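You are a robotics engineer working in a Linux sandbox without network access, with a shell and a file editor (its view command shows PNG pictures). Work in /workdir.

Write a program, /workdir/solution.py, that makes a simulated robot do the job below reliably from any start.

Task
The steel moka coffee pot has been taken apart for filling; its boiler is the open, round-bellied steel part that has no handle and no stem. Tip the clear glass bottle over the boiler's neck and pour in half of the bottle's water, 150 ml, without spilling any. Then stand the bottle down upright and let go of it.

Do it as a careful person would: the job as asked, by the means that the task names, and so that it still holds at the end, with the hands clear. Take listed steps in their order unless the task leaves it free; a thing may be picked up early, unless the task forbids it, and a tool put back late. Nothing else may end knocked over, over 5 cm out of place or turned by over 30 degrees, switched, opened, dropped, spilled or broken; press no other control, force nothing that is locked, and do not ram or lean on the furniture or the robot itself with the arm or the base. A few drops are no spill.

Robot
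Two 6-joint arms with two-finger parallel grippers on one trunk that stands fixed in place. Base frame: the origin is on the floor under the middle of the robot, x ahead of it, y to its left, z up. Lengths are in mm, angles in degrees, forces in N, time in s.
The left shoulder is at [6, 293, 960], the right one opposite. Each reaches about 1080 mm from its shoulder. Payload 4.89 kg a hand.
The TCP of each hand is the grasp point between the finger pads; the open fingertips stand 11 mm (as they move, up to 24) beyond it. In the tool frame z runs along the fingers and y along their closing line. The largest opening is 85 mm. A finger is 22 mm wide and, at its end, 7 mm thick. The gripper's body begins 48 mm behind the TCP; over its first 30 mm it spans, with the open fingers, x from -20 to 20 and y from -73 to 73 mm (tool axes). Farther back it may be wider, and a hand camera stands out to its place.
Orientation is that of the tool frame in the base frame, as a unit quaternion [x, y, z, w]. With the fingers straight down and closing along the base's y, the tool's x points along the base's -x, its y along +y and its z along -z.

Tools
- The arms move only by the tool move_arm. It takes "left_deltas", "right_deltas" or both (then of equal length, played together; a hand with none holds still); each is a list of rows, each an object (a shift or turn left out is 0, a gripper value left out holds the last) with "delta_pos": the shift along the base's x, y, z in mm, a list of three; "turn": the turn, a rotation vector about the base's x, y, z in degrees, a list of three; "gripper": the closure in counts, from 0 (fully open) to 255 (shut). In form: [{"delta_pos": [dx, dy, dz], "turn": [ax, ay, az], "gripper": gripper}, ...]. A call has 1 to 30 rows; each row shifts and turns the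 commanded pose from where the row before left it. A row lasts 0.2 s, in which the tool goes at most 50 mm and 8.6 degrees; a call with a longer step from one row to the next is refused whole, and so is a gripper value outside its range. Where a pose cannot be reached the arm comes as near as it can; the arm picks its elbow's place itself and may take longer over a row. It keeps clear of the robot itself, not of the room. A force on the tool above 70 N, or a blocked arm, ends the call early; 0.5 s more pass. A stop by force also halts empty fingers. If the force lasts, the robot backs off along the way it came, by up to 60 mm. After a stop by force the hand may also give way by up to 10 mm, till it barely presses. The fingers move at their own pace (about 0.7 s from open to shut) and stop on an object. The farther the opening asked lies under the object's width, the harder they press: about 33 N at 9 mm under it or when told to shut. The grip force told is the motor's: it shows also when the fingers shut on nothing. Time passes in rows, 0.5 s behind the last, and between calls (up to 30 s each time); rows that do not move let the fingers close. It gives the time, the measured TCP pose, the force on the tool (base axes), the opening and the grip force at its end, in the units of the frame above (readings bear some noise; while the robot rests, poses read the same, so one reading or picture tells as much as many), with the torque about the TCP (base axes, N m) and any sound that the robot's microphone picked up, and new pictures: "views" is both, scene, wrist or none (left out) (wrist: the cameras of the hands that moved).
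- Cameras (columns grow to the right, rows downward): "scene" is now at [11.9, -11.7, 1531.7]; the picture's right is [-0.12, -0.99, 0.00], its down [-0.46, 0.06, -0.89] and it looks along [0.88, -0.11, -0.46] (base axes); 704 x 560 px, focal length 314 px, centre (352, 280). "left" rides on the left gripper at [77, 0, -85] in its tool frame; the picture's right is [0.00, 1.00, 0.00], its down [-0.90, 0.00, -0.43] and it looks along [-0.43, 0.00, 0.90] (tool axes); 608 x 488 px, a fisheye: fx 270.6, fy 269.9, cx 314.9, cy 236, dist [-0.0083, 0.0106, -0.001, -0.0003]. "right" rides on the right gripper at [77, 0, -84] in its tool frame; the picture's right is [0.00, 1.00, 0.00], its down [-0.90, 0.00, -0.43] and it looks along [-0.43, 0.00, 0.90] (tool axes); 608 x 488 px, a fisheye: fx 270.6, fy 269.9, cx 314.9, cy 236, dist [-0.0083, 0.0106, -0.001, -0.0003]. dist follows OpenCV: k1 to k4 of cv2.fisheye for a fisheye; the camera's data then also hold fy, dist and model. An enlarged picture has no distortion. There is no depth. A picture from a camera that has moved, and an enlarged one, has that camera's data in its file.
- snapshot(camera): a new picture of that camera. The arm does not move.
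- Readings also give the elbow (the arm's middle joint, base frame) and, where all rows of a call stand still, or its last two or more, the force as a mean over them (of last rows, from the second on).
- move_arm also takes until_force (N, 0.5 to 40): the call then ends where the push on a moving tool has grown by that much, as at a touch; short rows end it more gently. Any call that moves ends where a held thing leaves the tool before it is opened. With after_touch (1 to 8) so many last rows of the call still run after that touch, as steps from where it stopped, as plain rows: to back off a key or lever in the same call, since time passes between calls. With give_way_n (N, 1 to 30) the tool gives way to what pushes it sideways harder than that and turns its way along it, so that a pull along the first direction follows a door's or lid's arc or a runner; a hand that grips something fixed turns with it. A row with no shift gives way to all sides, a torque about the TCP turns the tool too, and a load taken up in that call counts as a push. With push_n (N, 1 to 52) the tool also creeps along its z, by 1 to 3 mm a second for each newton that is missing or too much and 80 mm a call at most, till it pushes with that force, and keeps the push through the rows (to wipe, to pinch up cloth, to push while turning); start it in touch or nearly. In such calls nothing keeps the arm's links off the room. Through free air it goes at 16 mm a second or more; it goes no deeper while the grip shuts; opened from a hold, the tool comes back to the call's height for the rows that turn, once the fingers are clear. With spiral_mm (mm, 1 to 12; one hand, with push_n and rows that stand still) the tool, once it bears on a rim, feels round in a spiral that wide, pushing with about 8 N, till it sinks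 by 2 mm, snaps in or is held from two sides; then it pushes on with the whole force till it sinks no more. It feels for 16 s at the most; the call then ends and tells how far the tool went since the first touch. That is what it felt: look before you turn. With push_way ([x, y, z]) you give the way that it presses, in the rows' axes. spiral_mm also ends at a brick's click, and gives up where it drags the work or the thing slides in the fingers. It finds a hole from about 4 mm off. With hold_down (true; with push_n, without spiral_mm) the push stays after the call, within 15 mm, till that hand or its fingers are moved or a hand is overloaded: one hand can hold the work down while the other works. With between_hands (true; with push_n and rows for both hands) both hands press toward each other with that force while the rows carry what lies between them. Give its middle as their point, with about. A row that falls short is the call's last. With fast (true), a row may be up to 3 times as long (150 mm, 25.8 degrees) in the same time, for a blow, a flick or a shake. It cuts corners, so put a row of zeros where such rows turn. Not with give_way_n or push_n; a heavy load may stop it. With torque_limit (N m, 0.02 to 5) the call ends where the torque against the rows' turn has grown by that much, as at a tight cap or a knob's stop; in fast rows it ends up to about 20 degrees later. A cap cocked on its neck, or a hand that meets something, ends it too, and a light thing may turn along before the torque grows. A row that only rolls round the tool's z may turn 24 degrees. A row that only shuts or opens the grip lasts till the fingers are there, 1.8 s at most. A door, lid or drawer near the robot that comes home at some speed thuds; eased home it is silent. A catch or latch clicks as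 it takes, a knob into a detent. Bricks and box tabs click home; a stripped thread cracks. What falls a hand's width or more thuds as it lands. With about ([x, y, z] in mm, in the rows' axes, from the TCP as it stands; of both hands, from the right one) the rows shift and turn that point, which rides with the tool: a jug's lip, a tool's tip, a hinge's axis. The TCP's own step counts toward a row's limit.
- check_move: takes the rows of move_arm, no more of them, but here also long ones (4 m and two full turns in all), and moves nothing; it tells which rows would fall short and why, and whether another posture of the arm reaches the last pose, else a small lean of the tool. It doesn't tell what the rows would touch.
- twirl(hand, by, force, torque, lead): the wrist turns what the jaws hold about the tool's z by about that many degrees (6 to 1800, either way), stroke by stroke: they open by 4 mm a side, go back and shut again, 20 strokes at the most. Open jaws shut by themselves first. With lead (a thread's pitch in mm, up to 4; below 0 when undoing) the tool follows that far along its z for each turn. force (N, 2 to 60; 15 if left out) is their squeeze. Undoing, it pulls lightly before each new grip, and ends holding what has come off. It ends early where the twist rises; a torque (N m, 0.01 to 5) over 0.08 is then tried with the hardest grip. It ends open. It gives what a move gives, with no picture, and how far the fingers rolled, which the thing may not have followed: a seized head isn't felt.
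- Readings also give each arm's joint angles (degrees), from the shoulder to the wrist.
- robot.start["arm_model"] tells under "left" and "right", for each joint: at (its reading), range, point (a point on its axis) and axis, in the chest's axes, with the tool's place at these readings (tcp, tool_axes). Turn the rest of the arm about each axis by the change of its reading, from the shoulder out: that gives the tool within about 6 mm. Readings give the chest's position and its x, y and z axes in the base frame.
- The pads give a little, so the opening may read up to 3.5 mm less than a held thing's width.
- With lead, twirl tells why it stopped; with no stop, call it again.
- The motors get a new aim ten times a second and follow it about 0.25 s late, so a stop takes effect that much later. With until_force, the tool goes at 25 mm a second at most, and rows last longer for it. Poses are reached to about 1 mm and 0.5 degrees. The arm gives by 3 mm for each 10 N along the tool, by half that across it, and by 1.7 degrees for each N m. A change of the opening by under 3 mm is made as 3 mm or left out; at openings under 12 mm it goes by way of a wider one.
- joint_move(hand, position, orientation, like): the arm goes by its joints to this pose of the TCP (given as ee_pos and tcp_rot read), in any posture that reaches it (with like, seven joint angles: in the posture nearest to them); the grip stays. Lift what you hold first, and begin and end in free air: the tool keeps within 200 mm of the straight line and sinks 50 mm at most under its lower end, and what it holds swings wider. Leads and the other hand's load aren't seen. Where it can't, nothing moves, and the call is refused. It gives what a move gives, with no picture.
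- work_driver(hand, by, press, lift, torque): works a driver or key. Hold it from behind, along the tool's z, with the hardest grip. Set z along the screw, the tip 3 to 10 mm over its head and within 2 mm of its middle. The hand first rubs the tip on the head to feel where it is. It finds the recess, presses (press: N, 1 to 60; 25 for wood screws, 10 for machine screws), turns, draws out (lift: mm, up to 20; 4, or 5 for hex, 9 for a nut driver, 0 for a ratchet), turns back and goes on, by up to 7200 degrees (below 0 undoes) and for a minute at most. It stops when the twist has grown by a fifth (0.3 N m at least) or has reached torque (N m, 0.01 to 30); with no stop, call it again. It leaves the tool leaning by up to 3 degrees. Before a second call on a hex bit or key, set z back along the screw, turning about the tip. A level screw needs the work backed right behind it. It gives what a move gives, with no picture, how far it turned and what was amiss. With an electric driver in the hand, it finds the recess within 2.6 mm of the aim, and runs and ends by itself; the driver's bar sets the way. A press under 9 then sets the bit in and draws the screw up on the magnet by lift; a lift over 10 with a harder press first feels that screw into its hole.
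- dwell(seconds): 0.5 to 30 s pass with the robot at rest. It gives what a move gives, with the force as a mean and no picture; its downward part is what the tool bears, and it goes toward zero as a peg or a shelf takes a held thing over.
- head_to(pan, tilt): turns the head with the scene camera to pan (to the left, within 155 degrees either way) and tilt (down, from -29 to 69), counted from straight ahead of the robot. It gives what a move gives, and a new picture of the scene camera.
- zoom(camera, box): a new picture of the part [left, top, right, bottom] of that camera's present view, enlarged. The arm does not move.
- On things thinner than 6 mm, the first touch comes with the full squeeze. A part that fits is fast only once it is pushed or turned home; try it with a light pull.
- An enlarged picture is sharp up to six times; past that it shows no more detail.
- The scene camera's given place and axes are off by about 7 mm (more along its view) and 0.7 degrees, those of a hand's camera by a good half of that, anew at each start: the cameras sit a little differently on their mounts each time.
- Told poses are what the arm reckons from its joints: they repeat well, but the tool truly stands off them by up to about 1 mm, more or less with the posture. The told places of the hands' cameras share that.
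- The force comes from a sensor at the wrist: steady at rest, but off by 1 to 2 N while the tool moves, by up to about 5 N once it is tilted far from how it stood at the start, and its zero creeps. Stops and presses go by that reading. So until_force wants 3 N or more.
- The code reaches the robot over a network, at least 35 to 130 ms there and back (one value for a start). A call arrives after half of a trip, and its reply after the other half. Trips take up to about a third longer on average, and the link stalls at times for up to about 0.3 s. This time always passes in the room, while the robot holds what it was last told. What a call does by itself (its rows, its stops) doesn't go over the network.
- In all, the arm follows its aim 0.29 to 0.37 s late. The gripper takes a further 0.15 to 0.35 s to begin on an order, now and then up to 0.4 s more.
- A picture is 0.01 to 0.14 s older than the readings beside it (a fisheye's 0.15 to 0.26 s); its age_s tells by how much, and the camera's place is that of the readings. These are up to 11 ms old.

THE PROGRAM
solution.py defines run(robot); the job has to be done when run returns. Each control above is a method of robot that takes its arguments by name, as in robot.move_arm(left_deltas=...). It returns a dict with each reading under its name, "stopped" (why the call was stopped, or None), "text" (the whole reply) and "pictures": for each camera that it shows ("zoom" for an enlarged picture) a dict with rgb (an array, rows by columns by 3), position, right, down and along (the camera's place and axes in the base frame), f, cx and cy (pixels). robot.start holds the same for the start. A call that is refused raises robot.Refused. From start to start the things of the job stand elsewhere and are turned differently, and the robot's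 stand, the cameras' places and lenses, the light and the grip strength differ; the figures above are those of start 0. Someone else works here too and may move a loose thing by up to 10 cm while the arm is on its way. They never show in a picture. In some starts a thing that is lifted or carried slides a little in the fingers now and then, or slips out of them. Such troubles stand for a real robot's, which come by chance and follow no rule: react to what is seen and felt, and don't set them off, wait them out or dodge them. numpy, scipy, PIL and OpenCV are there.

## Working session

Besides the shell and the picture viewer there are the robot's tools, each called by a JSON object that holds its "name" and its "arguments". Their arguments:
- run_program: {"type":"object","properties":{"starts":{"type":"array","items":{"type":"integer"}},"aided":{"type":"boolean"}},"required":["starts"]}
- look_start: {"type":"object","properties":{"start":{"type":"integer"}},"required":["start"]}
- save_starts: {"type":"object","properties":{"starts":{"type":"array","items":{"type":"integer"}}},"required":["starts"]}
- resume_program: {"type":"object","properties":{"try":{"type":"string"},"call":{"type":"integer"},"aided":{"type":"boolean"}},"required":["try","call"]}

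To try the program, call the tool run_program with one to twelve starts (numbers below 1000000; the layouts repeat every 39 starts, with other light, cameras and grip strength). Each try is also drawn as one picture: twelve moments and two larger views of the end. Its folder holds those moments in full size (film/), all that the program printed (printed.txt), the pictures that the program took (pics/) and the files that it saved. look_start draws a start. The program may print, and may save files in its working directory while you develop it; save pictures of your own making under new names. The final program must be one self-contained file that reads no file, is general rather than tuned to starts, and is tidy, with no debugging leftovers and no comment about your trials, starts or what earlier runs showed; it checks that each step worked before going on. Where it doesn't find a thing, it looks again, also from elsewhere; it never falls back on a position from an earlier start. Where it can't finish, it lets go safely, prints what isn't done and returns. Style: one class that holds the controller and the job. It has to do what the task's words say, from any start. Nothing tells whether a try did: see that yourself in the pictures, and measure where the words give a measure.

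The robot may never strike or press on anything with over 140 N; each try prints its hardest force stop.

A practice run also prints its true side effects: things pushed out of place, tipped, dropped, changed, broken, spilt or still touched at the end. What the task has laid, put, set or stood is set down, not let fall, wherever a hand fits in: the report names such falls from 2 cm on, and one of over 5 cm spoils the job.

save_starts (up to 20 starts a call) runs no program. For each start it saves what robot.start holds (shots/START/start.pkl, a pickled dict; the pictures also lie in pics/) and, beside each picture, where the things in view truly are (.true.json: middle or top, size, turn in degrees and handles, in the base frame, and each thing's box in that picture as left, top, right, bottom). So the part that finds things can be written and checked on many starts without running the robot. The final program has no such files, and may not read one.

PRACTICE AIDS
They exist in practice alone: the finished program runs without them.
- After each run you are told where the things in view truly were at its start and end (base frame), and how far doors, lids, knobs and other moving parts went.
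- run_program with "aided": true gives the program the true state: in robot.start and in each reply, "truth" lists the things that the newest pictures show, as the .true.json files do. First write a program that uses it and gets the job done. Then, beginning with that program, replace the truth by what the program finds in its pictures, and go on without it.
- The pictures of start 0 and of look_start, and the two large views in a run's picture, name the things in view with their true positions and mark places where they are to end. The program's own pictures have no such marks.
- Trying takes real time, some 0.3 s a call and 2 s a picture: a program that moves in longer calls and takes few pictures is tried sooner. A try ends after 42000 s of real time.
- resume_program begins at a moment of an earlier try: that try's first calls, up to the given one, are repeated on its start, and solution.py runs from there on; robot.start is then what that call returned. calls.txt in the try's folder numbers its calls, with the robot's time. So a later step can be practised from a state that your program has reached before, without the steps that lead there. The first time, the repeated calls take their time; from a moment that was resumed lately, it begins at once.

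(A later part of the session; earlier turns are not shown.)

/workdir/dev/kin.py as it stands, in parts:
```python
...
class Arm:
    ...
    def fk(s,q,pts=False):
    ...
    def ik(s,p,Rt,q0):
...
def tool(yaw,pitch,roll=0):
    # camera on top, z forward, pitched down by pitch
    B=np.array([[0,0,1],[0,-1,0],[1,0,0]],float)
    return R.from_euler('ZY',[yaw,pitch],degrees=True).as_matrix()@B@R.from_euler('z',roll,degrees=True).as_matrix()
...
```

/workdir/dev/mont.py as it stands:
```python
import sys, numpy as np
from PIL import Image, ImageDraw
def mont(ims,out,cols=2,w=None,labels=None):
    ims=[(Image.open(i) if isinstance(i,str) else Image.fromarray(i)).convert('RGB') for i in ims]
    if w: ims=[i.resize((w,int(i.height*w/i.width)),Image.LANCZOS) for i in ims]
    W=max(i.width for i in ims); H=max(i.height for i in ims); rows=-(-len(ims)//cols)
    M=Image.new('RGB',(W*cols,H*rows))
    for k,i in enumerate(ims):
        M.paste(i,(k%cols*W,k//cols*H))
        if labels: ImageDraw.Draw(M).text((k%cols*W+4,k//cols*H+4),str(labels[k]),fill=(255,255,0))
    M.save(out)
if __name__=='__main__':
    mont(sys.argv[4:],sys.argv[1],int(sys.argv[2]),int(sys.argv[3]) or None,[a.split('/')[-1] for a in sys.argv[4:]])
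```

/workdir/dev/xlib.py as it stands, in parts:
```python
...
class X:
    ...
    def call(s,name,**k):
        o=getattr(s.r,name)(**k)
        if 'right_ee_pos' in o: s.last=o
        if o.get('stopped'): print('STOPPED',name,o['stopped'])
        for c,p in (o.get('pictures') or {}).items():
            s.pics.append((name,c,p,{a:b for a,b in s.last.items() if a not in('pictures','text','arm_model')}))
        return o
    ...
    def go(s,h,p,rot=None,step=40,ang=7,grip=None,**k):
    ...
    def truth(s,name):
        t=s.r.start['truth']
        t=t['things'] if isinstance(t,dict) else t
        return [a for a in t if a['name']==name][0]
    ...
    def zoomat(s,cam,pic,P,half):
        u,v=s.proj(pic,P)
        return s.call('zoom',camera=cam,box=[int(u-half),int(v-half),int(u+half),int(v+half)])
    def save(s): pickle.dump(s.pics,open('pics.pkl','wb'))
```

View /tmp/a.png

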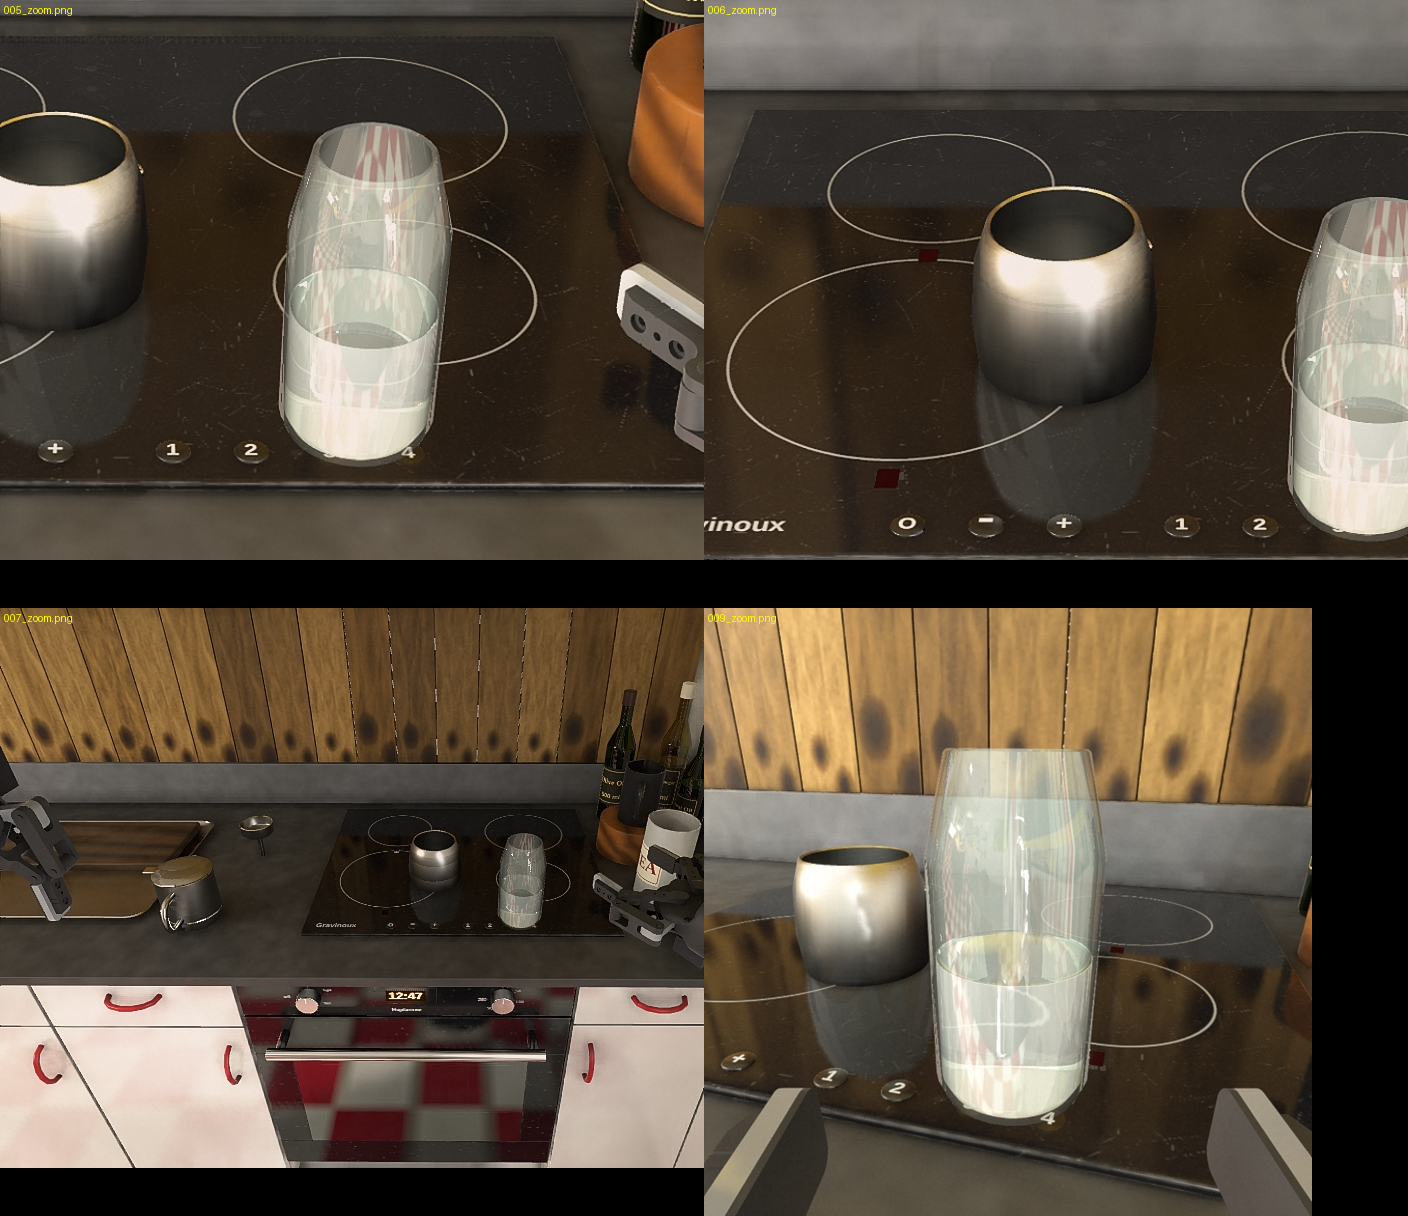

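View /tmp/b.png

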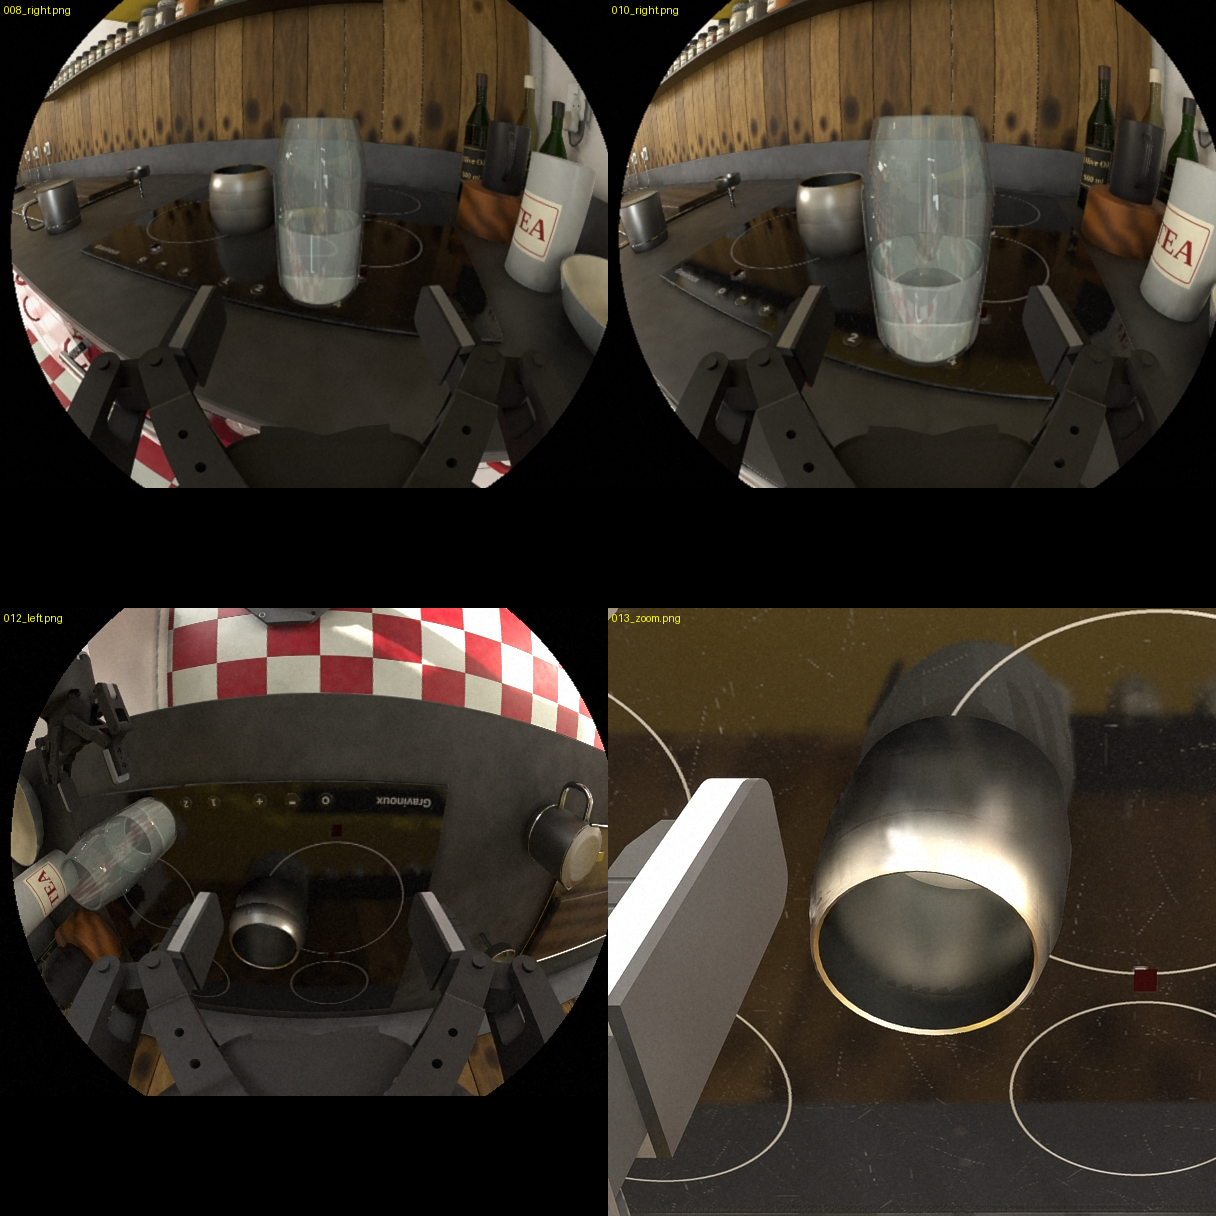

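```bash
cd /workdir; cat > dev/cam.py <<'E'
import numpy as np, json, cv2
from PIL import Image
def load(path):
    d=json.load(open(path[:-4]+'.json')); d={k:(np.array(v) if isinstance(v,list) else v) for k,v in d.items()}
    d['rgb']=np.array(Image.open(path).convert('RGB')); return d
def proj(pic,P):
    d=np.asarray(P,float)-pic['position']
    x,y,z=d@pic['right'],d@pic['down'],d@pic['along']
    if pic.get('model')=='fisheye':
        r=np.hypot(x,y)+1e-9; th=np.arctan2(r,z); k=pic['dist']
        td=th*(1+k[0]*th**2+k[1]*th**4+k[2]*th**6+k[3]*th**8)
        return np.stack([pic['cx']+pic['f']*td*x/r,pic['cy']+pic['fy']*td*y/r],-1)
    return np.stack([pic['cx']+pic['f']*x/z,pic['cy']+pic['f']*y/z],-1)
def unwrap(pic,c,rr,zz,k=4):
    c=np.array(c,float); d=c[:2]-pic['position'][:2]; D=np.linalg.norm(d); d/=D; n=np.array([d[1],-d[0]])
    r=np.arange(-rr,rr,1/k); z=np.arange(zz[1],zz[0],-1/k)
    Rr,Z=np.meshgrid(r,z)
    P=np.stack([c[0]+n[0]*Rr*np.sqrt(1-Rr**2/D**2)-d[0]*Rr**2/D,c[1]+n[1]*Rr*np.sqrt(1-Rr**2/D**2)-d[1]*Rr**2/D,Z],-1)
    uv=proj(pic,P).astype(np.float32)
    return cv2.remap(pic['rgb'],uv[...,0],uv[...,1],cv2.INTER_CUBIC)
E
python3 - <<'E'
import sys; sys.path.insert(0,'dev')
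from cam import *
from mont import mont
p=load('runs/003_start0/pics/009_zoom.png')
a=unwrap(p,[819,-115],55,(880,1075),5)
b=unwrap(p,[951,45],65,(880,1075),5)
for im,rr in((a,55),(b,65)):
    for z in range(896,1075,20): cv2.line(im,(0,(1075-z)*5),(20,(1075-z)*5),(255,0,0)); cv2.putText(im,str(z-896),(22,(1075-z)*5+4),0,0.4,(255,255,0))
    for r in range(-50,51,10): cv2.line(im,((r+rr)*5,0),((r+rr)*5,30),(255,0,0)); cv2.putText(im,str(r),((r+rr)*5-8,44),0,0.4,(255,255,0))
mont([a,b],'/tmp/a.png')
E
cat > dev/reach.py <<'E'
import sys; sys.path.insert(0,'dev')
from kin import *
import json
np.set_printoptions(precision=0,suppress=True,linewidth=150)
st=pickle.load(open('shots/0/start.pkl','rb'))
for side,s in(('left',1),('right',-1)):
    A=Arm(st,side)
    for q0 in ([10,20,0,90,-8,-90,0],):
        for p,Rt in [([520,100*s,1100],tool(-30*s,0)),([780,-150,975],tool(-35 if s>0 else 12,0)),([920,-30,1010],tool(-25 if s>0 else 18,0,-77))]:
            q,e=A.ik(np.array(p),Rt,q0); print(side,q,round(e,1),A.fk(q,True)[2][3:].ravel())
for i in range(28):
    t={a['name']:a for a in json.load(open(f'shots/{i}/pics/000_scene.true.json'))['things']}
    b=np.array(t['soda flask']['centre'][:2]); m=np.array(t['moka pot']['centre'][:2])
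    print(i,[int(np.linalg.norm(x-[60,y])) for y in(420,-420) for x in(b,m)])
E
python3 dev/reach.py
```

```text
left [ 14.  -8.   0. 125.  28. -74.  -0.] 0.0 [   3.  427. 1381.  341.  344. 1200.  310.  221. 1200.  397.  171. 1100.]
left [ 28.  47.   0.  69.  26. -83.  -0.] 0.0 [ 332.  267. 1248.  642.  101. 1075.  582.  -11. 1075.  664.  -69.  975.]
left [ 18.  53.   0.  53.  16. -83.  77.] 0.0 [ 381.  309. 1216.  740.  193. 1110.  701.   72. 1110.  791.   30. 1010.]
right [ 14.  -8.   0. 125.  28. -74.  -0.] 0.0 [   3. -427. 1381.  340. -344. 1200.  310. -221. 1200.  397. -171. 1100.]
right [ 10.  30.   0. 100.  40. -88.  -0.] 0.0 [ 269. -377. 1327.  565. -325. 1075.  543. -200. 1075.  641. -180.  975.]
right [ 16.  49.   0.  60.  19. -88. -77.] 0.0 [ 367. -327. 1238.  724. -227. 1110.  690. -105. 1110.  785.  -74. 1010.]
0 [928, 966, 817, 1005]
1 [929, 954, 833, 1033]
2 [888, 977, 787, 1053]
3 [918, 945, 768, 1026]
4 [918, 865, 768, 972]
5 [950, 898, 752, 881]
6 [918, 856, 768, 964]
7 [950, 954, 752, 1060]
8 [918, 938, 768, 1049]
9 [950, 895, 752, 988]
10 [950, 977, 752, 979]
11 [913, 902, 756, 1025]
12 [983, 1024, 739, 1027]
13 [936, 938, 820, 983]
14 [950, 968, 752, 935]
15 [888, 852, 787, 1000]
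16 [983, 950, 739, 937]
17 [918, 961, 768, 1032]
18 [918, 941, 768, 1034]
19 [933, 907, 730, 976]
20 [918, 911, 768, 1037]
21 [950, 1026, 752, 1007]
22 [918, 818, 768, 932]
23 [950, 989, 752, 1019]
24 [991, 947, 731, 992]
25 [888, 850, 787, 984]
26 [929, 901, 833, 945]
27 [918, 892, 768, 1006]
```

View /tmp/a.png

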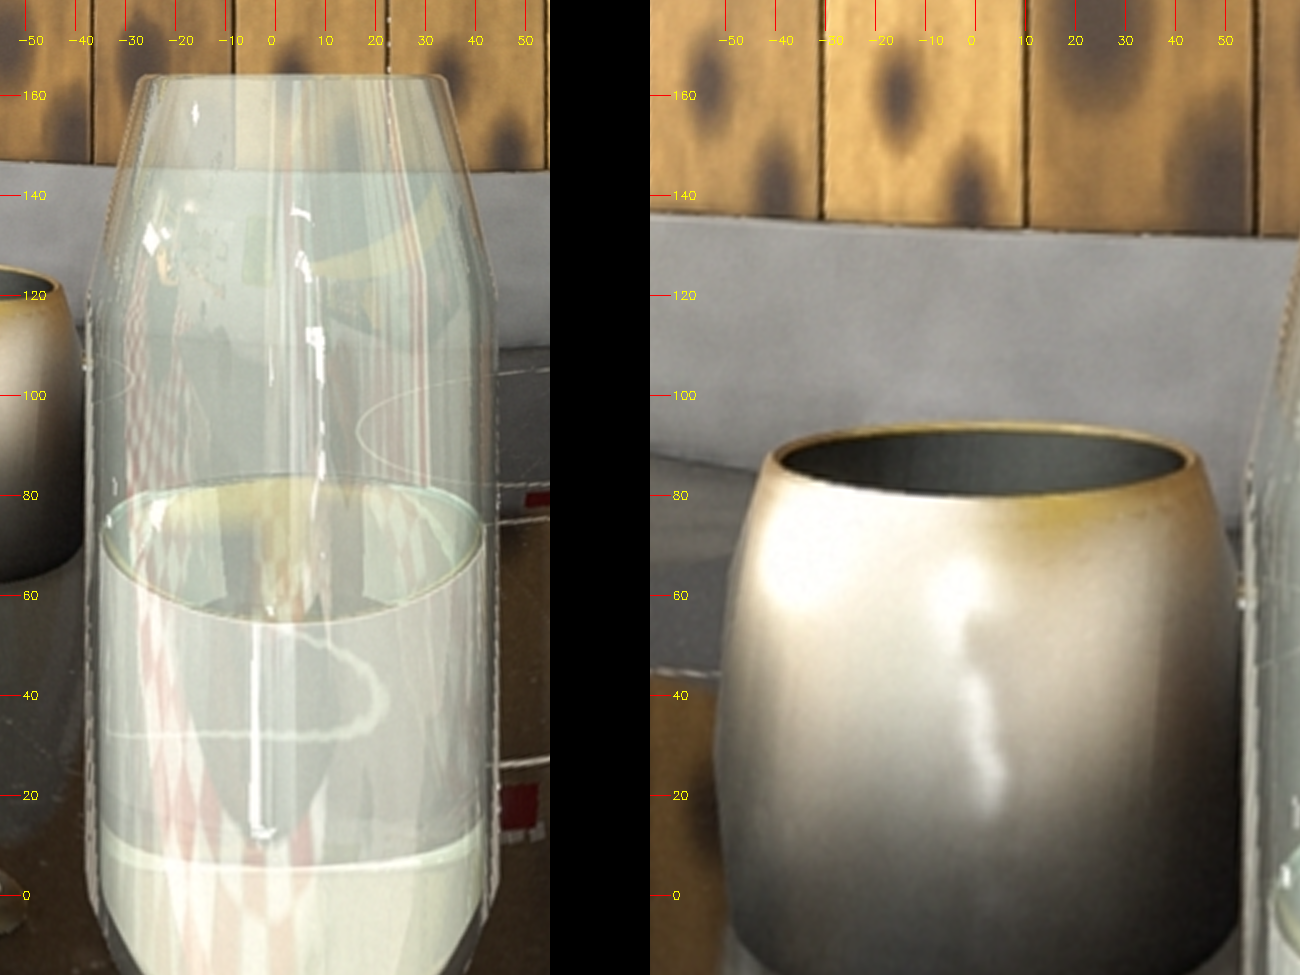

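```bash
cd /workdir; cat > dev/vol.py <<'E'
import numpy as np
def kept(theta,R=37.5,rm=27.5,z0=4,zs=118,H=162):
    z=np.arange(z0,H,0.25)+0.125; r=np.interp(z,[0,zs,H],[R,R,rm])
    x=rm-(H-z)/np.tan(np.radians(theta))
    c=np.clip(x/r,-1,1)
    return (r*r*(np.arccos(c)-c*np.sqrt(1-c*c))).sum()*0.25/1000
if __name__=='__main__':
    for t in range(50,92,2): print(t,round(kept(t)),end='; ')
E
python3 dev/vol.py
cat > dev/e2.py <<'E'
def run(robot):
    x=X(robot); h='left'
    b=np.array(x.truth('soda flask')['centre']); m=np.array(x.truth('moka pot')['centre'])
    def w(tag,s=2):
        o=x.call('dwell',seconds=s); print(tag,o['time_s'],o[h+'_mean force'],o[h+'_ft_torque'],o[h+'_grip_width'],o[h+'_grip_force'],o[h+'_ee_pos'],o[h+'_joint angles'],[l for l in o['text'].split('\n') if ':' not in l]); return o
    x.go('right',[340,-255,1250])
    x.call('head_to',pan=-75,tilt=20)
    o=x.call('joint_move',hand=h,position=[520,100,1150],orientation=tool(-30,0).as_quat().tolist(),like=[14,-8,0,125,28,-74,0])
    print(o['text'])
    o=x.call('head_to',pan=0,tilt=33); sc=o['pictures']['scene']
    Rg=tool(-32,0); d=Rg.apply([0,0,1]); zg=974
    g=np.array([b[0],b[1],zg])
    x.go(h,g-150*d+[0,0,30],Rg,views='both')
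    x.go(h,g-70*d,Rg,views='wrist')
    o=x.go(h,g-2*d,Rg,step=10,views='both')
    for i in range(3): w('empty')
    o=x.call('move_arm',**{h+'_deltas':[{'gripper':255}]},views='wrist'); print(o['text'])
    w('closed')
    o=x.go(h,g-2*d+[0,0,15],Rg,step=5,views='both')
    for i in range(4): w('lifted')
    w('lifted',10);w('lifted',10);w('lifted',2)
    x.zoomat('scene',sc,b,45)
    home=g-2*d+[0,0,15]
    # pour frame
    yaw=-22; Rp=tool(yaw,0); d=Rp.apply([0,0,1]); n=np.array([-d[1],d[0],0])
    def pose(th,lipz,back=12):
        Rt=R.from_rotvec(-d*np.radians(th))
        lip=np.array([m[0],m[1],lipz])-back*n
        off=Rt.apply(np.array([0,0,1058-zg])+28*n+2*d)
        return lip-off,Rt*Rp
    def lz(th): return np.interp(th,[0,30,55,65,80],[1075,1060,1020,1010,1002])
    def bk(th): return np.interp(th,[0,30,55,80],[85,45,14,12])
    p0,r0=pose(0,lz(0),bk(0))
    x.go(h,p0,r0,step=15,ang=3,views='both'); w('at boiler'); w('at boiler')
    for th in (15,30,45,55):
        o=x.go(h,*pose(th,lz(th),bk(th)),step=15,ang=3,views='wrist')
    for th in (58,61,64,67,70,73,76,79):
        o=x.go(h,*pose(th,lz(th),bk(th)),step=15,ang=1,views='wrist')
        x.zoomat('scene',sc,[m[0],m[1]-30,990],45)
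        w('tilt %d'%th,1); w('tilt %d'%th,1); w('tilt %d'%th,1)
    for th in (65,55,45,30,15,0):
        o=x.go(h,*pose(th,lz(th),bk(th)),step=15,ang=3)
    w('at boiler'); w('at boiler')
    x.go(h,home,Rg,step=15,ang=3,views='both'); w('home'); w('home')
    x.zoomat('scene',sc,b,45)
    x.go(h,home+[42,0,0],Rg,step=10)
    o=x.go(h,home+[42,0,-25],Rg,step=2,until_force=4); print(o['text'])
    w('down')
    o=x.call('move_arm',**{h+'_deltas':[{'gripper':0}]},views='wrist')
    w('open')
    p,_=x.pose(h); x.go(h,p-120*Rg.apply([0,0,1]),step=15,views='both')
    x.zoomat('scene',sc,b+[42,0,0],45)
    x.save()
E
cat dev/xlib.py dev/e2.py > solution.py
```

```text
50 535; 52 525; 54 513; 56 501; 58 487; 60 471; 62 453; 64 432; 66 409; 68 381; 70 349; 72 317; 74 283; 76 250; 78 217; 80 185; 82 153; 84 124; 86 95; 88 69; 90 46; 
```

{"name": "run_program", "arguments": {"starts": [0], "aided": true}}

```text
start 0: the program ran to its end; ended at 168 s after 87 calls; force stops 0; side effects: spilled 16 ml or g; spilled 16 ml, and the words allow no drop; something was spilt; picture: runs/004_start0/film.png
truly, at the start (base frame, mm): soda flask middle [819.0, -115.0, 977.0], turned 23.0 degrees; moka pot middle [951.0, 45.0, 940.0], turned 27.0 degrees; ramekin middle [560.0, -535.0, 1442.0], turned 180.0 degrees; hob two zone key middle [794.0, -60.0, 896.0], slid to -0.0 (shut 0.0, open 2.0); espresso cup middle [665.0, -517.0, 1457.0], turned 105.0 degrees; teapot middle [409.0, -535.0, 1465.0], turned -20.0 degrees; oven temperature dial middle [694.0, -80.0, 807.0], turned to -0.0 degrees (shut 0.0, open 260.0)
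truly, at the end (base frame, mm): soda flask middle [853.0, -114.0, 977.0], turned 39.0 degrees; moka pot middle [951.0, 45.0, 940.0], turned 27.0 degrees; hob two zone key middle [794.0, -60.0, 896.0], slid to -0.0 (shut 0.0, open 2.0); hob one zone key middle [794.0, -20.0, 896.0], slid to -0.0 (shut 0.0, open 2.0); hob three zone key middle [794.0, -100.0, 896.0], slid to -0.0 (shut 0.0, open 2.0); hob four zone key middle [794.0, -140.0, 896.0], slid to -0.0 (shut 0.0, open 2.0); oven temperature dial middle [694.0, -80.0, 807.0], turned to -0.0 degrees (shut 0.0, open 260.0); oven mode dial middle [694.0, 260.0, 807.0], turned to 0.0 degrees (shut 0.0, open 270.0); open caddy middle [912.0, -400.0, 970.0], turned -170.0 degrees; narrow drawer middle [911.0, -356.0, 785.0], slid to 0.0 (shut 0.0, open 405.0); serving dish middle [777.0, -460.0, 918.0], turned 180.0 degrees
truly, parts that move: hob two zone key slides from 0 (shut) to 2 (open) mm: -0 at the start, -0 to -0 on the way, -0 at the end; oven temperature dial turns from 0 (shut) to 260 (open) degrees: -0 at the start, -0 to -0 on the way, -0 at the end; radio volume dial turns from 0 (shut) to 200 (open) degrees: 0 at the start, 0 to 0 on the way, 0 at the end; radio tuning dial turns from 0 (shut) to 300 (open) degrees: 30 at the start, 30 to 30 on the way, 30 at the end; hob power key slides from 0 (shut) to 2 (open) mm: -0 at the start, -0 to -0 on the way, -0 at the end; oven mode dial turns from 0 (shut) to 270 (open) degrees: 0 at the start, 0 to 0 on the way, 0 at the end; hob one zone key slides from 0 (shut) to 2 (open) mm: -0 at the start, -0 to -0 on the way, -0 at the end; hob three zone key slides from 0 (shut) to 2 (open) mm: 1.5 at the start, -0 to 1.5 on the way, -0 at the end
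ilt 79 131.6 [-2.52, 0.7, -0.74] [0.34, 0.39, -0.02] 76.8 30.3 [911.1, -47.0, 1013.6] [20.4, 53.1, 0.0, 51.8, 14.9, -88.5, 79.0] ['the right forearm leant on something, up to 7 N']
at boiler 145.0 [-2.81, -0.77, 14.05] [0.5, 0.4, 0.04] 75.9 27.3 [907.5, -58.0, 993.3] [21.3, 54.5, 0.0, 52.7, 17.8, -89.3, 0.0] ['the right forearm leant on something, up to 6 N']
at boiler 147.6 [-2.41, -0.22, 13.78] [0.28, 0.37, 0.0] 75.9 27.1 [907.6, -57.8, 993.2] [21.3, 54.5, 0.0, 52.7, 17.8, -89.3, 0.0] ['the right forearm leant on something, up to 6 N']
home 152.6 [1.84, 2.68, 19.93] [-0.02, 0.16, 0.1] 75.9 27.3 [819.4, -113.0, 992.4] [25.0, 47.5, 0.0, 66.4, 24.8, -83.2, 0.0] ['the right forearm leant on something, up to 8 N']
home 155.2 [1.62, 2.66, 19.96] [-0.01, 0.18, 0.07] 75.9 27.6 [819.4, -113.0, 992.4] [25.0, 47.5, 0.0, 66.4, 24.8, -83.2, 0.0] ['the right forearm leant on something, up to 8 N']
STOPPED move_arm stopped in row 2 (left hand): the force on the tool changed by as much as was asked; the commanded pose now lies on the row's line, as far along as the tool got
time_s: 158.3
left_ee_pos: [856.0, -116.0, 992.1]
left_tcp_rot: [0.678, -0.197, 0.68, 0.197]
left_ft_force: [-2.3, 1.2, 3.4]
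left_ft_torque: [0.39, 0.57, 0.02]
left_grip_width: 75.9
left_grip_force: 27.7
left_joint angles: [23.7, 52.0, 0.0, 57.4, 19.6, -81.2, 0.0]
left_elbow: [364.1, 278.9, 1221.0]
right_ee_pos: [374.2, -245.9, 1237.3]
right_tcp_rot: [0.001, 1.0, 0.002, 0.003]
right_ft_force: [-0.4, 0.2, 0.2]
right_ft_torque: [-0.03, -0.06, -0.03]
right_grip_width: 85.1
right_grip_force: 0.0
right_joint angles: [6.9, -19.5, 0.0, 92.0, 72.8, 89.8, 7.0]
right_elbow: [-82.1, -429.8, 1360.9]
left joints allow a turn about the tool's z of: [170.0, -170.0]
the right forearm leant on something, up to 16 N
chest position: [-0.3, 0.2, 960.0]
chest axes: [[1.0, 0.0, 0.0002], [0.0, 1.0, 0.0], [-0.0002, 0.0, 1.0]]
head pan, tilt: [-0.1, 33.0]
hardest press of base, trunk or arm so far: 49 N
stops so far: 1
stopped in row 2 (left hand): the force on the tool changed by as much as was asked; the commanded pose now lies on the row's line, as far along as the tool got
down 160.9 [-1.96, 0.63, 2.29] [0.28, 0.31, 0.02] 75.9 26.4 [856.0, -116.0, 992.1] [23.7, 52.0, 0.0, 57.4, 19.6, -81.2, 0.0] ['the right forearm leant on something, up to 16 N']
open 164.9 [-1.89, 0.79, 3.27] [0.34, 0.4, 0.02] 85.1 0.0 [856.5, -116.0, 991.8] [23.7, 52.1, 0.0, 57.2, 19.5, -81.2, 0.0] ['the right forearm leant on something, up to 15 N']
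```

```bash
cd /workdir; grep -E '^(empty|closed|lifted|at boiler|tilt|home|STOP|down|open)' runs/004_start0/printed.txt | cut -c1-215; head -30 runs/004_start0/printed.txt; ls runs/004_start0/pics/*.png | xargs -n1 basename | tr '\n' ' '
```

```text
STOPPED move_arm stopped in row 5 (right hand): the arm was blocked (forearm on something outside); the commanded pose is now the measured one
empty 18.4 [-2.2, 0.76, 3.01] [0.31, 0.39, 0.07] 85.1 0.1 [817.0, -114.1, 974.6] [25.0, 48.3, 0.0, 67.1, 25.4, -82.8, 0.0] []
empty 21.1 [-2.22, 0.72, 2.99] [0.32, 0.4, 0.05] 85.1 0.0 [817.0, -114.1, 974.6] [25.0, 48.3, 0.0, 67.1, 25.4, -82.8, 0.0] []
empty 23.7 [-2.23, 0.75, 3.01] [0.32, 0.41, 0.06] 85.1 0.1 [817.0, -114.1, 974.6] [25.0, 48.3, 0.0, 67.1, 25.4, -82.8, 0.0] []
closed 28.4 [-1.75, 1.17, 5.57] [0.29, 0.44, 0.04] 79.6 32.4 [817.3, -114.1, 974.8] [25.0, 48.3, 0.0, 67.0, 25.2, -82.8, 0.2] []
lifted 32.4 [-1.9, 0.45, -1.48] [0.33, 0.38, 0.02] 79.6 32.7 [817.0, -114.1, 987.9] [25.0, 47.5, 0.0, 66.5, 23.9, -82.8, 0.1] []
lifted 35.0 [-1.86, 0.46, -1.51] [0.35, 0.41, 0.02] 79.6 32.2 [817.0, -114.1, 987.9] [25.0, 47.5, 0.0, 66.5, 23.9, -82.8, 0.1] []
lifted 37.6 [-1.88, 0.47, -1.51] [0.33, 0.4, 0.04] 79.6 32.2 [816.9, -114.1, 987.9] [25.0, 47.5, 0.0, 66.5, 23.9, -82.8, 0.1] []
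lifted 40.2 [-1.87, 0.46, -1.48] [0.35, 0.41, 0.05] 79.6 32.3 [816.9, -114.1, 987.9] [25.0, 47.5, 0.0, 66.5, 23.9, -82.8, 0.1] []
lifted 50.9 [-1.85, 0.47, -1.48] [0.33, 0.39, 0.05] 79.6 33.0 [816.9, -114.1, 987.9] [25.0, 47.5, 0.0, 66.5, 23.9, -82.8, 0.1] []
lifted 61.5 [-1.84, 0.49, -1.49] [0.33, 0.4, 0.02] 79.6 32.9 [816.9, -114.1, 987.9] [25.0, 47.5, 0.0, 66.5, 23.9, -82.8, 0.1] []
lifted 64.1 [-1.85, 0.52, -1.5] [0.33, 0.39, 0.03] 79.6 32.6 [816.9, -114.1, 987.9] [25.0, 47.5, 0.0, 66.5, 23.9, -82.8, 0.1] []
at boiler 69.9 [-3.27, 0.33, 2.94] [0.3, 0.36, 0.05] 77.7 32.3 [906.2, -58.4, 991.8] [21.3, 54.4, 0.0, 52.9, 17.4, -89.2, -0.4] []
at boiler 72.5 [-3.26, 0.37, 2.93] [0.29, 0.36, 0.01] 77.7 32.4 [906.2, -58.4, 991.8] [21.3, 54.4, 0.0, 52.8, 17.4, -89.2, -0.4] ['the right forearm leant on something, up to 4 N']
tilt 58 83.0 [-2.73, 0.85, -1.52] [0.35, 0.33, -0.01] 77.2 30.3 [912.2, -46.8, 996.4] [20.3, 54.0, 0.0, 52.9, 16.9, -88.0, 58.0] ['the right forearm leant on something, up to 7 N']
tilt 58 84.6 [-2.75, 0.83, -1.54] [0.36, 0.35, -0.02] 77.2 30.3 [912.2, -46.8, 996.4] [20.3, 54.0, 0.0, 52.9, 16.9, -88.0, 58.0] ['the right forearm leant on something, up to 7 N']
tilt 58 86.3 [-2.74, 0.82, -1.54] [0.37, 0.34, 0.0] 77.2 30.8 [912.2, -46.8, 996.4] [20.3, 54.0, 0.0, 52.9, 16.9, -88.0, 58.0] ['the right forearm leant on something, up to 7 N']
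tilt 61 89.4 [-2.67, 0.89, -1.67] [0.37, 0.35, 0.02] 77.2 30.5 [911.4, -47.7, 997.9] [20.5, 53.9, 0.0, 52.6, 16.3, -88.5, 61.1] ['the right forearm leant on something, up to 7 N']
tilt 61 91.0 [-2.69, 0.87, -1.68] [0.36, 0.32, 0.02] 77.2 30.5 [911.4, -47.7, 997.9] [20.5, 53.9, 0.0, 52.6, 16.3, -88.5, 61.1] ['the right forearm leant on something, up to 7 N']
tilt 61 92.6 [-2.65, 0.88, -1.66] [0.37, 0.36, -0.02] 77.2 31.2 [911.4, -47.7, 997.9] [20.5, 53.9, 0.0, 52.6, 16.3, -88.5, 61.1] ['the right forearm leant on something, up to 7 N']
tilt 64 95.8 [-2.63, 0.79, -1.71] [0.36, 0.3, -0.03] 77.2 30.6 [911.4, -47.8, 999.1] [20.5, 53.9, 0.0, 52.6, 16.6, -88.5, 63.7] ['the right forearm leant on something, up to 7 N']
tilt 64 97.4 [-2.6, 0.77, -1.73] [0.37, 0.33, 0.01] 77.2 30.3 [911.4, -47.8, 999.1] [20.5, 53.9, 0.0, 52.6, 16.6, -88.5, 63.7] ['the right forearm leant on something, up to 7 N']
tilt 64 99.0 [-2.62, 0.76, -1.72] [0.36, 0.31, -0.01] 77.2 30.4 [911.4, -47.8, 999.1] [20.5, 53.9, 0.0, 52.6, 16.6, -88.5, 63.7] ['the right forearm leant on something, up to 7 N']
tilt 67 102.3 [-2.63, 0.79, -1.81] [0.36, 0.33, 0.01] 77.2 30.6 [910.7, -48.5, 1002.1] [20.6, 53.7, 0.0, 52.5, 16.3, -88.6, 67.4] ['the right forearm leant on something, up to 7 N']
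tilt 67 104.0 [-2.62, 0.79, -1.81] [0.35, 0.32, -0.04] 77.2 30.3 [910.7, -48.5, 1002.1] [20.6, 53.7, 0.0, 52.5, 16.3, -88.6, 67.4] ['the right forearm leant on something, up to 7 N']
tilt 67 105.6 [-2.6, 0.79, -1.79] [0.35, 0.3, -0.01] 77.2 30.5 [910.7, -48.5, 1002.1] [20.6, 53.7, 0.0, 52.5, 16.3, -88.6, 67.4] ['the right forearm leant on something, up to 7 N']
tilt 70 108.8 [-2.55, 0.72, -1.69] [0.36, 0.34, 0.0] 77.2 30.7 [911.9, -47.8, 1004.5] [20.3, 53.6, 0.0, 52.4, 16.1, -87.9, 69.6] ['the right forearm leant on something, up to 7 N']
tilt 70 110.4 [-2.57, 0.73, -1.69] [0.36, 0.35, 0.03] 77.2 30.3 [911.9, -47.8, 1004.6] [20.3, 53.6, 0.0, 52.4, 16.1, -87.9, 69.6] ['the right forearm leant on something, up to 7 N']
tilt 70 112.0 [-2.56, 0.74, -1.69] [0.34, 0.32, -0.01] 77.2 30.4 [911.9, -47.8, 1004.5] [20.3, 53.6, 0.0, 52.4, 16.1, -87.9, 69.6] ['the right forearm leant on something, up to 7 N']
tilt 73 115.4 [-2.72, 0.66, -1.57] [0.35, 0.34, 0.02] 77.2 30.3 [911.2, -47.9, 1008.5] [20.5, 53.4, 0.0, 52.1, 15.6, -88.5, 73.3] ['the right forearm leant on something, up to 7 N']
tilt 73 117.0 [-2.68, 0.67, -1.54] [0.37, 0.39, 0.02] 77.2 30.1 [911.2, -47.9, 1008.5] [20.5, 53.4, 0.0, 52.1, 15.6, -88.5, 73.3] ['the right forearm leant on something, up to 7 N']
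tilt 73 118.6 [-2.71, 0.63, -1.55] [0.37, 0.36, 0.01] 77.2 30.1 [911.2, -47.9, 1008.5] [20.5, 53.4, 0.0, 52.1, 15.6, -88.5, 73.3] ['the right forearm leant on something, up to 7 N']
tilt 76 121.7 [-2.55, 0.79, -1.36] [0.35, 0.36, -0.02] 77.2 29.9 [911.4, -48.0, 1011.0] [20.5, 53.3, 0.0, 51.9, 15.2, -88.5, 75.9] ['the right forearm leant on something, up to 7 N']
tilt 76 123.4 [-2.54, 0.81, -1.28] [0.37, 0.39, -0.01] 77.2 30.3 [911.4, -48.0, 1011.0] [20.5, 53.3, 0.0, 51.9, 15.2, -88.5, 75.9] ['the right forearm leant on something, up to 7 N']
tilt 76 125.0 [-2.53, 0.81, -1.2] [0.36, 0.36, -0.02] 76.8 30.4 [911.4, -48.0, 1011.1] [20.5, 53.3, 0.0, 51.9, 15.2, -88.5, 75.9] ['the right forearm leant on something, up to 7 N']
tilt 79 128.3 [-2.52, 0.73, -0.92] [0.33, 0.36, -0.02] 76.8 30.1 [911.1, -47.0, 1013.5] [20.4, 53.1, 0.0, 51.8, 14.9, -88.5, 79.0] ['the right forearm leant on something, up to 7 N']
tilt 79 130.0 [-2.52, 0.73, -0.78] [0.33, 0.37, -0.02] 76.8 30.2 [911.1, -47.0, 1013.6] [20.4, 53.1, 0.0, 51.8, 14.9, -88.5, 79.0] ['the right forearm leant on something, up to 7 N']
tilt 79 131.6 [-2.52, 0.7, -0.74] [0.34, 0.39, -0.02] 76.8 30.3 [911.1, -47.0, 1013.6] [20.4, 53.1, 0.0, 51.8, 14.9, -88.5, 79.0] ['the right forearm leant on something, up to 7 N']
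at boiler 145.0 [-2.81, -0.77, 14.05] [0.5, 0.4, 0.04] 75.9 27.3 [907.5, -58.0, 993.3] [21.3, 54.5, 0.0, 52.7, 17.8, -89.3, 0.0] ['the right forearm leant on something, up to 6 N']
at boiler 147.6 [-2.41, -0.22, 13.78] [0.28, 0.37, 0.0] 75.9 27.1 [907.6, -57.8, 993.2] [21.3, 54.5, 0.0, 52.7, 17.8, -89.3, 0.0] ['the right forearm leant on something, up to 6 N']
home 152.6 [1.84, 2.68, 19.93] [-0.02, 0.16, 0.1] 75.9 27.3 [819.4, -113.0, 992.4] [25.0, 47.5, 0.0, 66.4, 24.8, -83.2, 0.0] ['the right forearm leant on something, up to 8 N']
home 155.2 [1.62, 2.66, 19.96] [-0.01, 0.18, 0.07] 75.9 27.6 [819.4, -113.0, 992.4] [25.0, 47.5, 0.0, 66.4, 24.8, -83.2, 0.0] ['the right forearm leant on something, up to 8 N']
STOPPED move_arm stopped in row 2 (left hand): the force on the tool changed by as much as was asked; the commanded pose now lies on the row's line, as far along as the tool got
down 160.9 [-1.96, 0.63, 2.29] [0.28, 0.31, 0.02] 75.9 26.4 [856.0, -116.0, 992.1] [23.7, 52.0, 0.0, 57.4, 19.6, -81.2, 0.0] ['the right forearm leant on something, up to 16 N']
open 164.9 [-1.89, 0.79, 3.27] [0.34, 0.4, 0.02] 85.1 0.0 [856.5, -116.0, 991.8] [23.7, 52.1, 0.0, 57.2, 19.5, -81.2, 0.0] ['the right forearm leant on something, up to 15 N']
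STOPPED move_arm stopped in row 5 (right hand): the arm was blocked (forearm on something outside); the commanded pose is now the measured one
time_s: 7.8
left_ee_pos: [520.0, 100.3, 1149.8]
left_tcp_rot: [0.682, -0.184, 0.683, 0.185]
left_ft_force: [-1.9, 0.3, 3.2]
left_ft_torque: [0.34, 0.41, 0.07]
left_grip_width: 85.1
left_grip_force: 0.0
left_joint angles: [13.5, -10.9, 0.0, 120.0, 19.2, -73.3, 0.1]
left_elbow: [-20.1, 432.2, 1377.0]
right_ee_pos: [374.8, -246.0, 1237.2]
right_tcp_rot: [0.001, 1.0, 0.002, 0.003]
right_ft_force: [-0.1, -0.4, 0.1]
right_ft_torque: [0.08, -0.02, -0.01]
right_grip_width: 85.1
right_grip_force: 0.0
right_joint angles: [6.9, -19.5, 0.0, 91.9, 72.8, 89.8, 7.0]
right_elbow: [-81.0, -430.0, 1361.2]
the right forearm leant on something, up to 5 N
chest position: [-0.1, 0.1, 960.0]
chest axes: [[1.0, 0.0, 0.0], [0.0, 1.0, 0.0001], [0.0, -0.0001, 1.0]]
head pan, tilt: [-75.0, 20.0]
hardest press of base, trunk or arm so far: 49 N
stops so far: 1
empty 18.4 [-2.2, 0.76, 3.01] [0.31, 0.39, 0.07] 85.1 0.1 [817.0, -114.1, 974.6] [25.0, 48.3, 0.0, 67.1, 25.4, -82.8, 0.0] []
empty 21.1 [-2.22, 0.72, 2.99] [0.32, 0.4, 0.05] 85.1 0.0 [817.0, -114.1, 974.6] [25.0, 48.3, 0.0, 67.1, 25.4, -82.8, 0.0] []
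empty 23.7 [-2.23, 0.75, 3.01] [0.32, 0.41, 0.06] 85.1 0.1 [817.0, -114.1, 974.6] [25.0, 48.3, 0.0, 67.1, 25.4, -82.8, 0.0] []
time_s: 25.7
left_ee_pos: [817.3, -114.0, 974.8]
left_tcp_rot: [0.68, -0.195, 0.679, 0.197]
000_left.png 000_right.png 000_scene.png 002_scene.png 004_scene.png 005_left.png 005_scene.png 006_left.png 007_left.png 007_scene.png 012_left.png 015_left.png 015_scene.png 027_zoom.png 028_left.png 028_scene.png 032_left.png 033_left.png 034_left.png 036_left.png 037_left.png 038_zoom.png 043_left.png 044_zoom.png 049_left.png 050_zoom.png 055_left.png 056_zoom.png 061_left.png 062_zoom.png 067_left.png 068_zoom.png 073_left.png 074_zoom.png 079_left.png 080_zoom.png 095_left.png 095_scene.png 098_zoom.png 103_left.png 105_left.png 105_scene.png 106_zoom.png 
```

View /workdir/runs/004_start0/film.png

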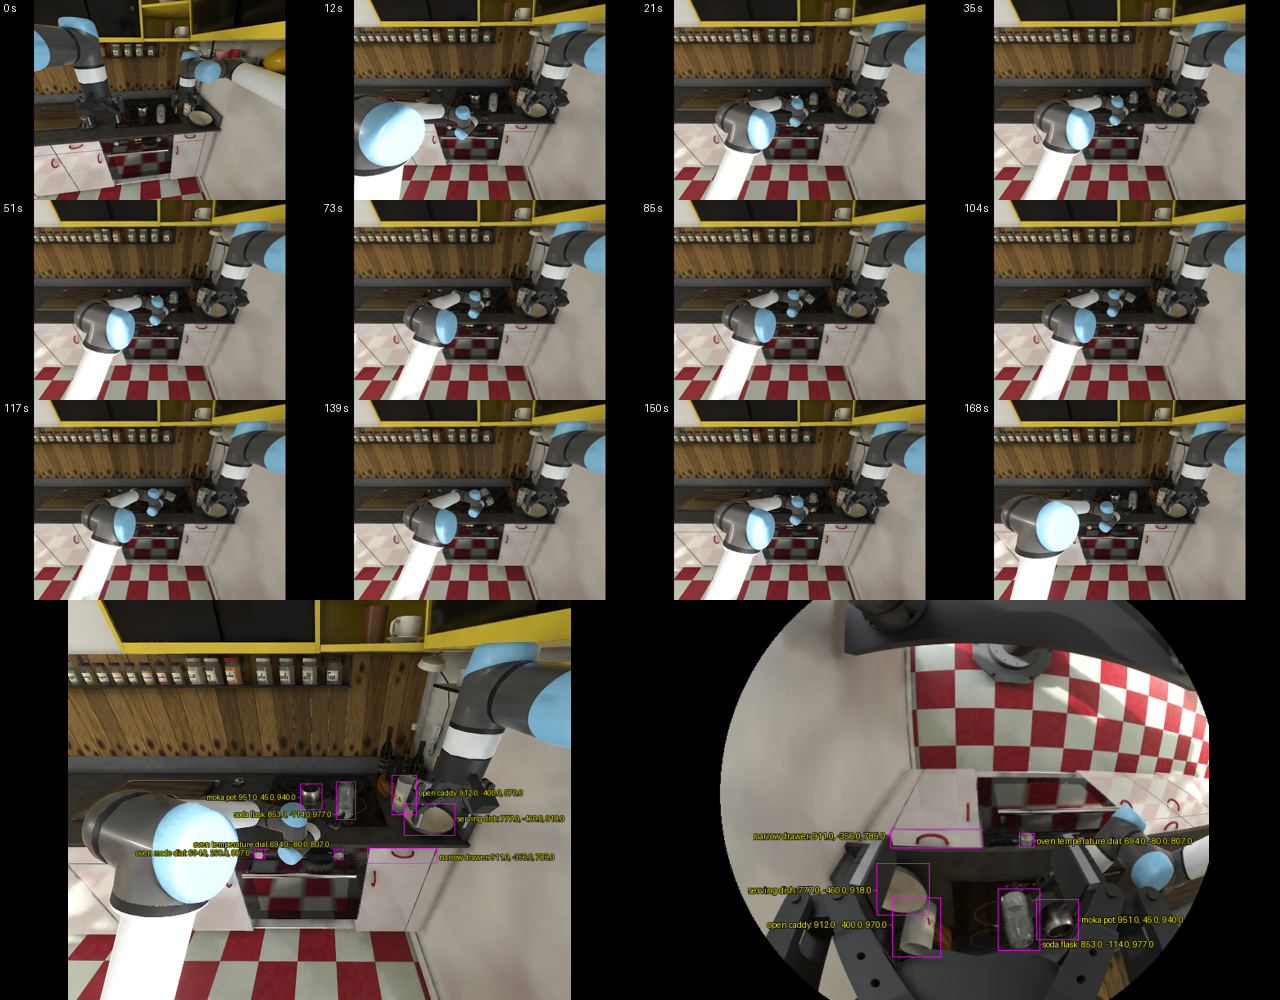

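```bash
cd /workdir; P=runs/004_start0/pics; python3 dev/mont.py /tmp/a.png 3 600 $P/002_scene.png $P/027_zoom.png $P/038_zoom.png $P/056_zoom.png $P/062_zoom.png $P/068_zoom.png $P/074_zoom.png $P/080_zoom.png $P/106_zoom.png;  python3 dev/mont.py /tmp/b.png 3 608 $P/005_left.png $P/006_left.png $P/007_left.png $P/015_left.png $P/028_left.png $P/036_left.png $P/067_left.png $P/079_left.png $P/095_left.png
```

```text
(no output)
```

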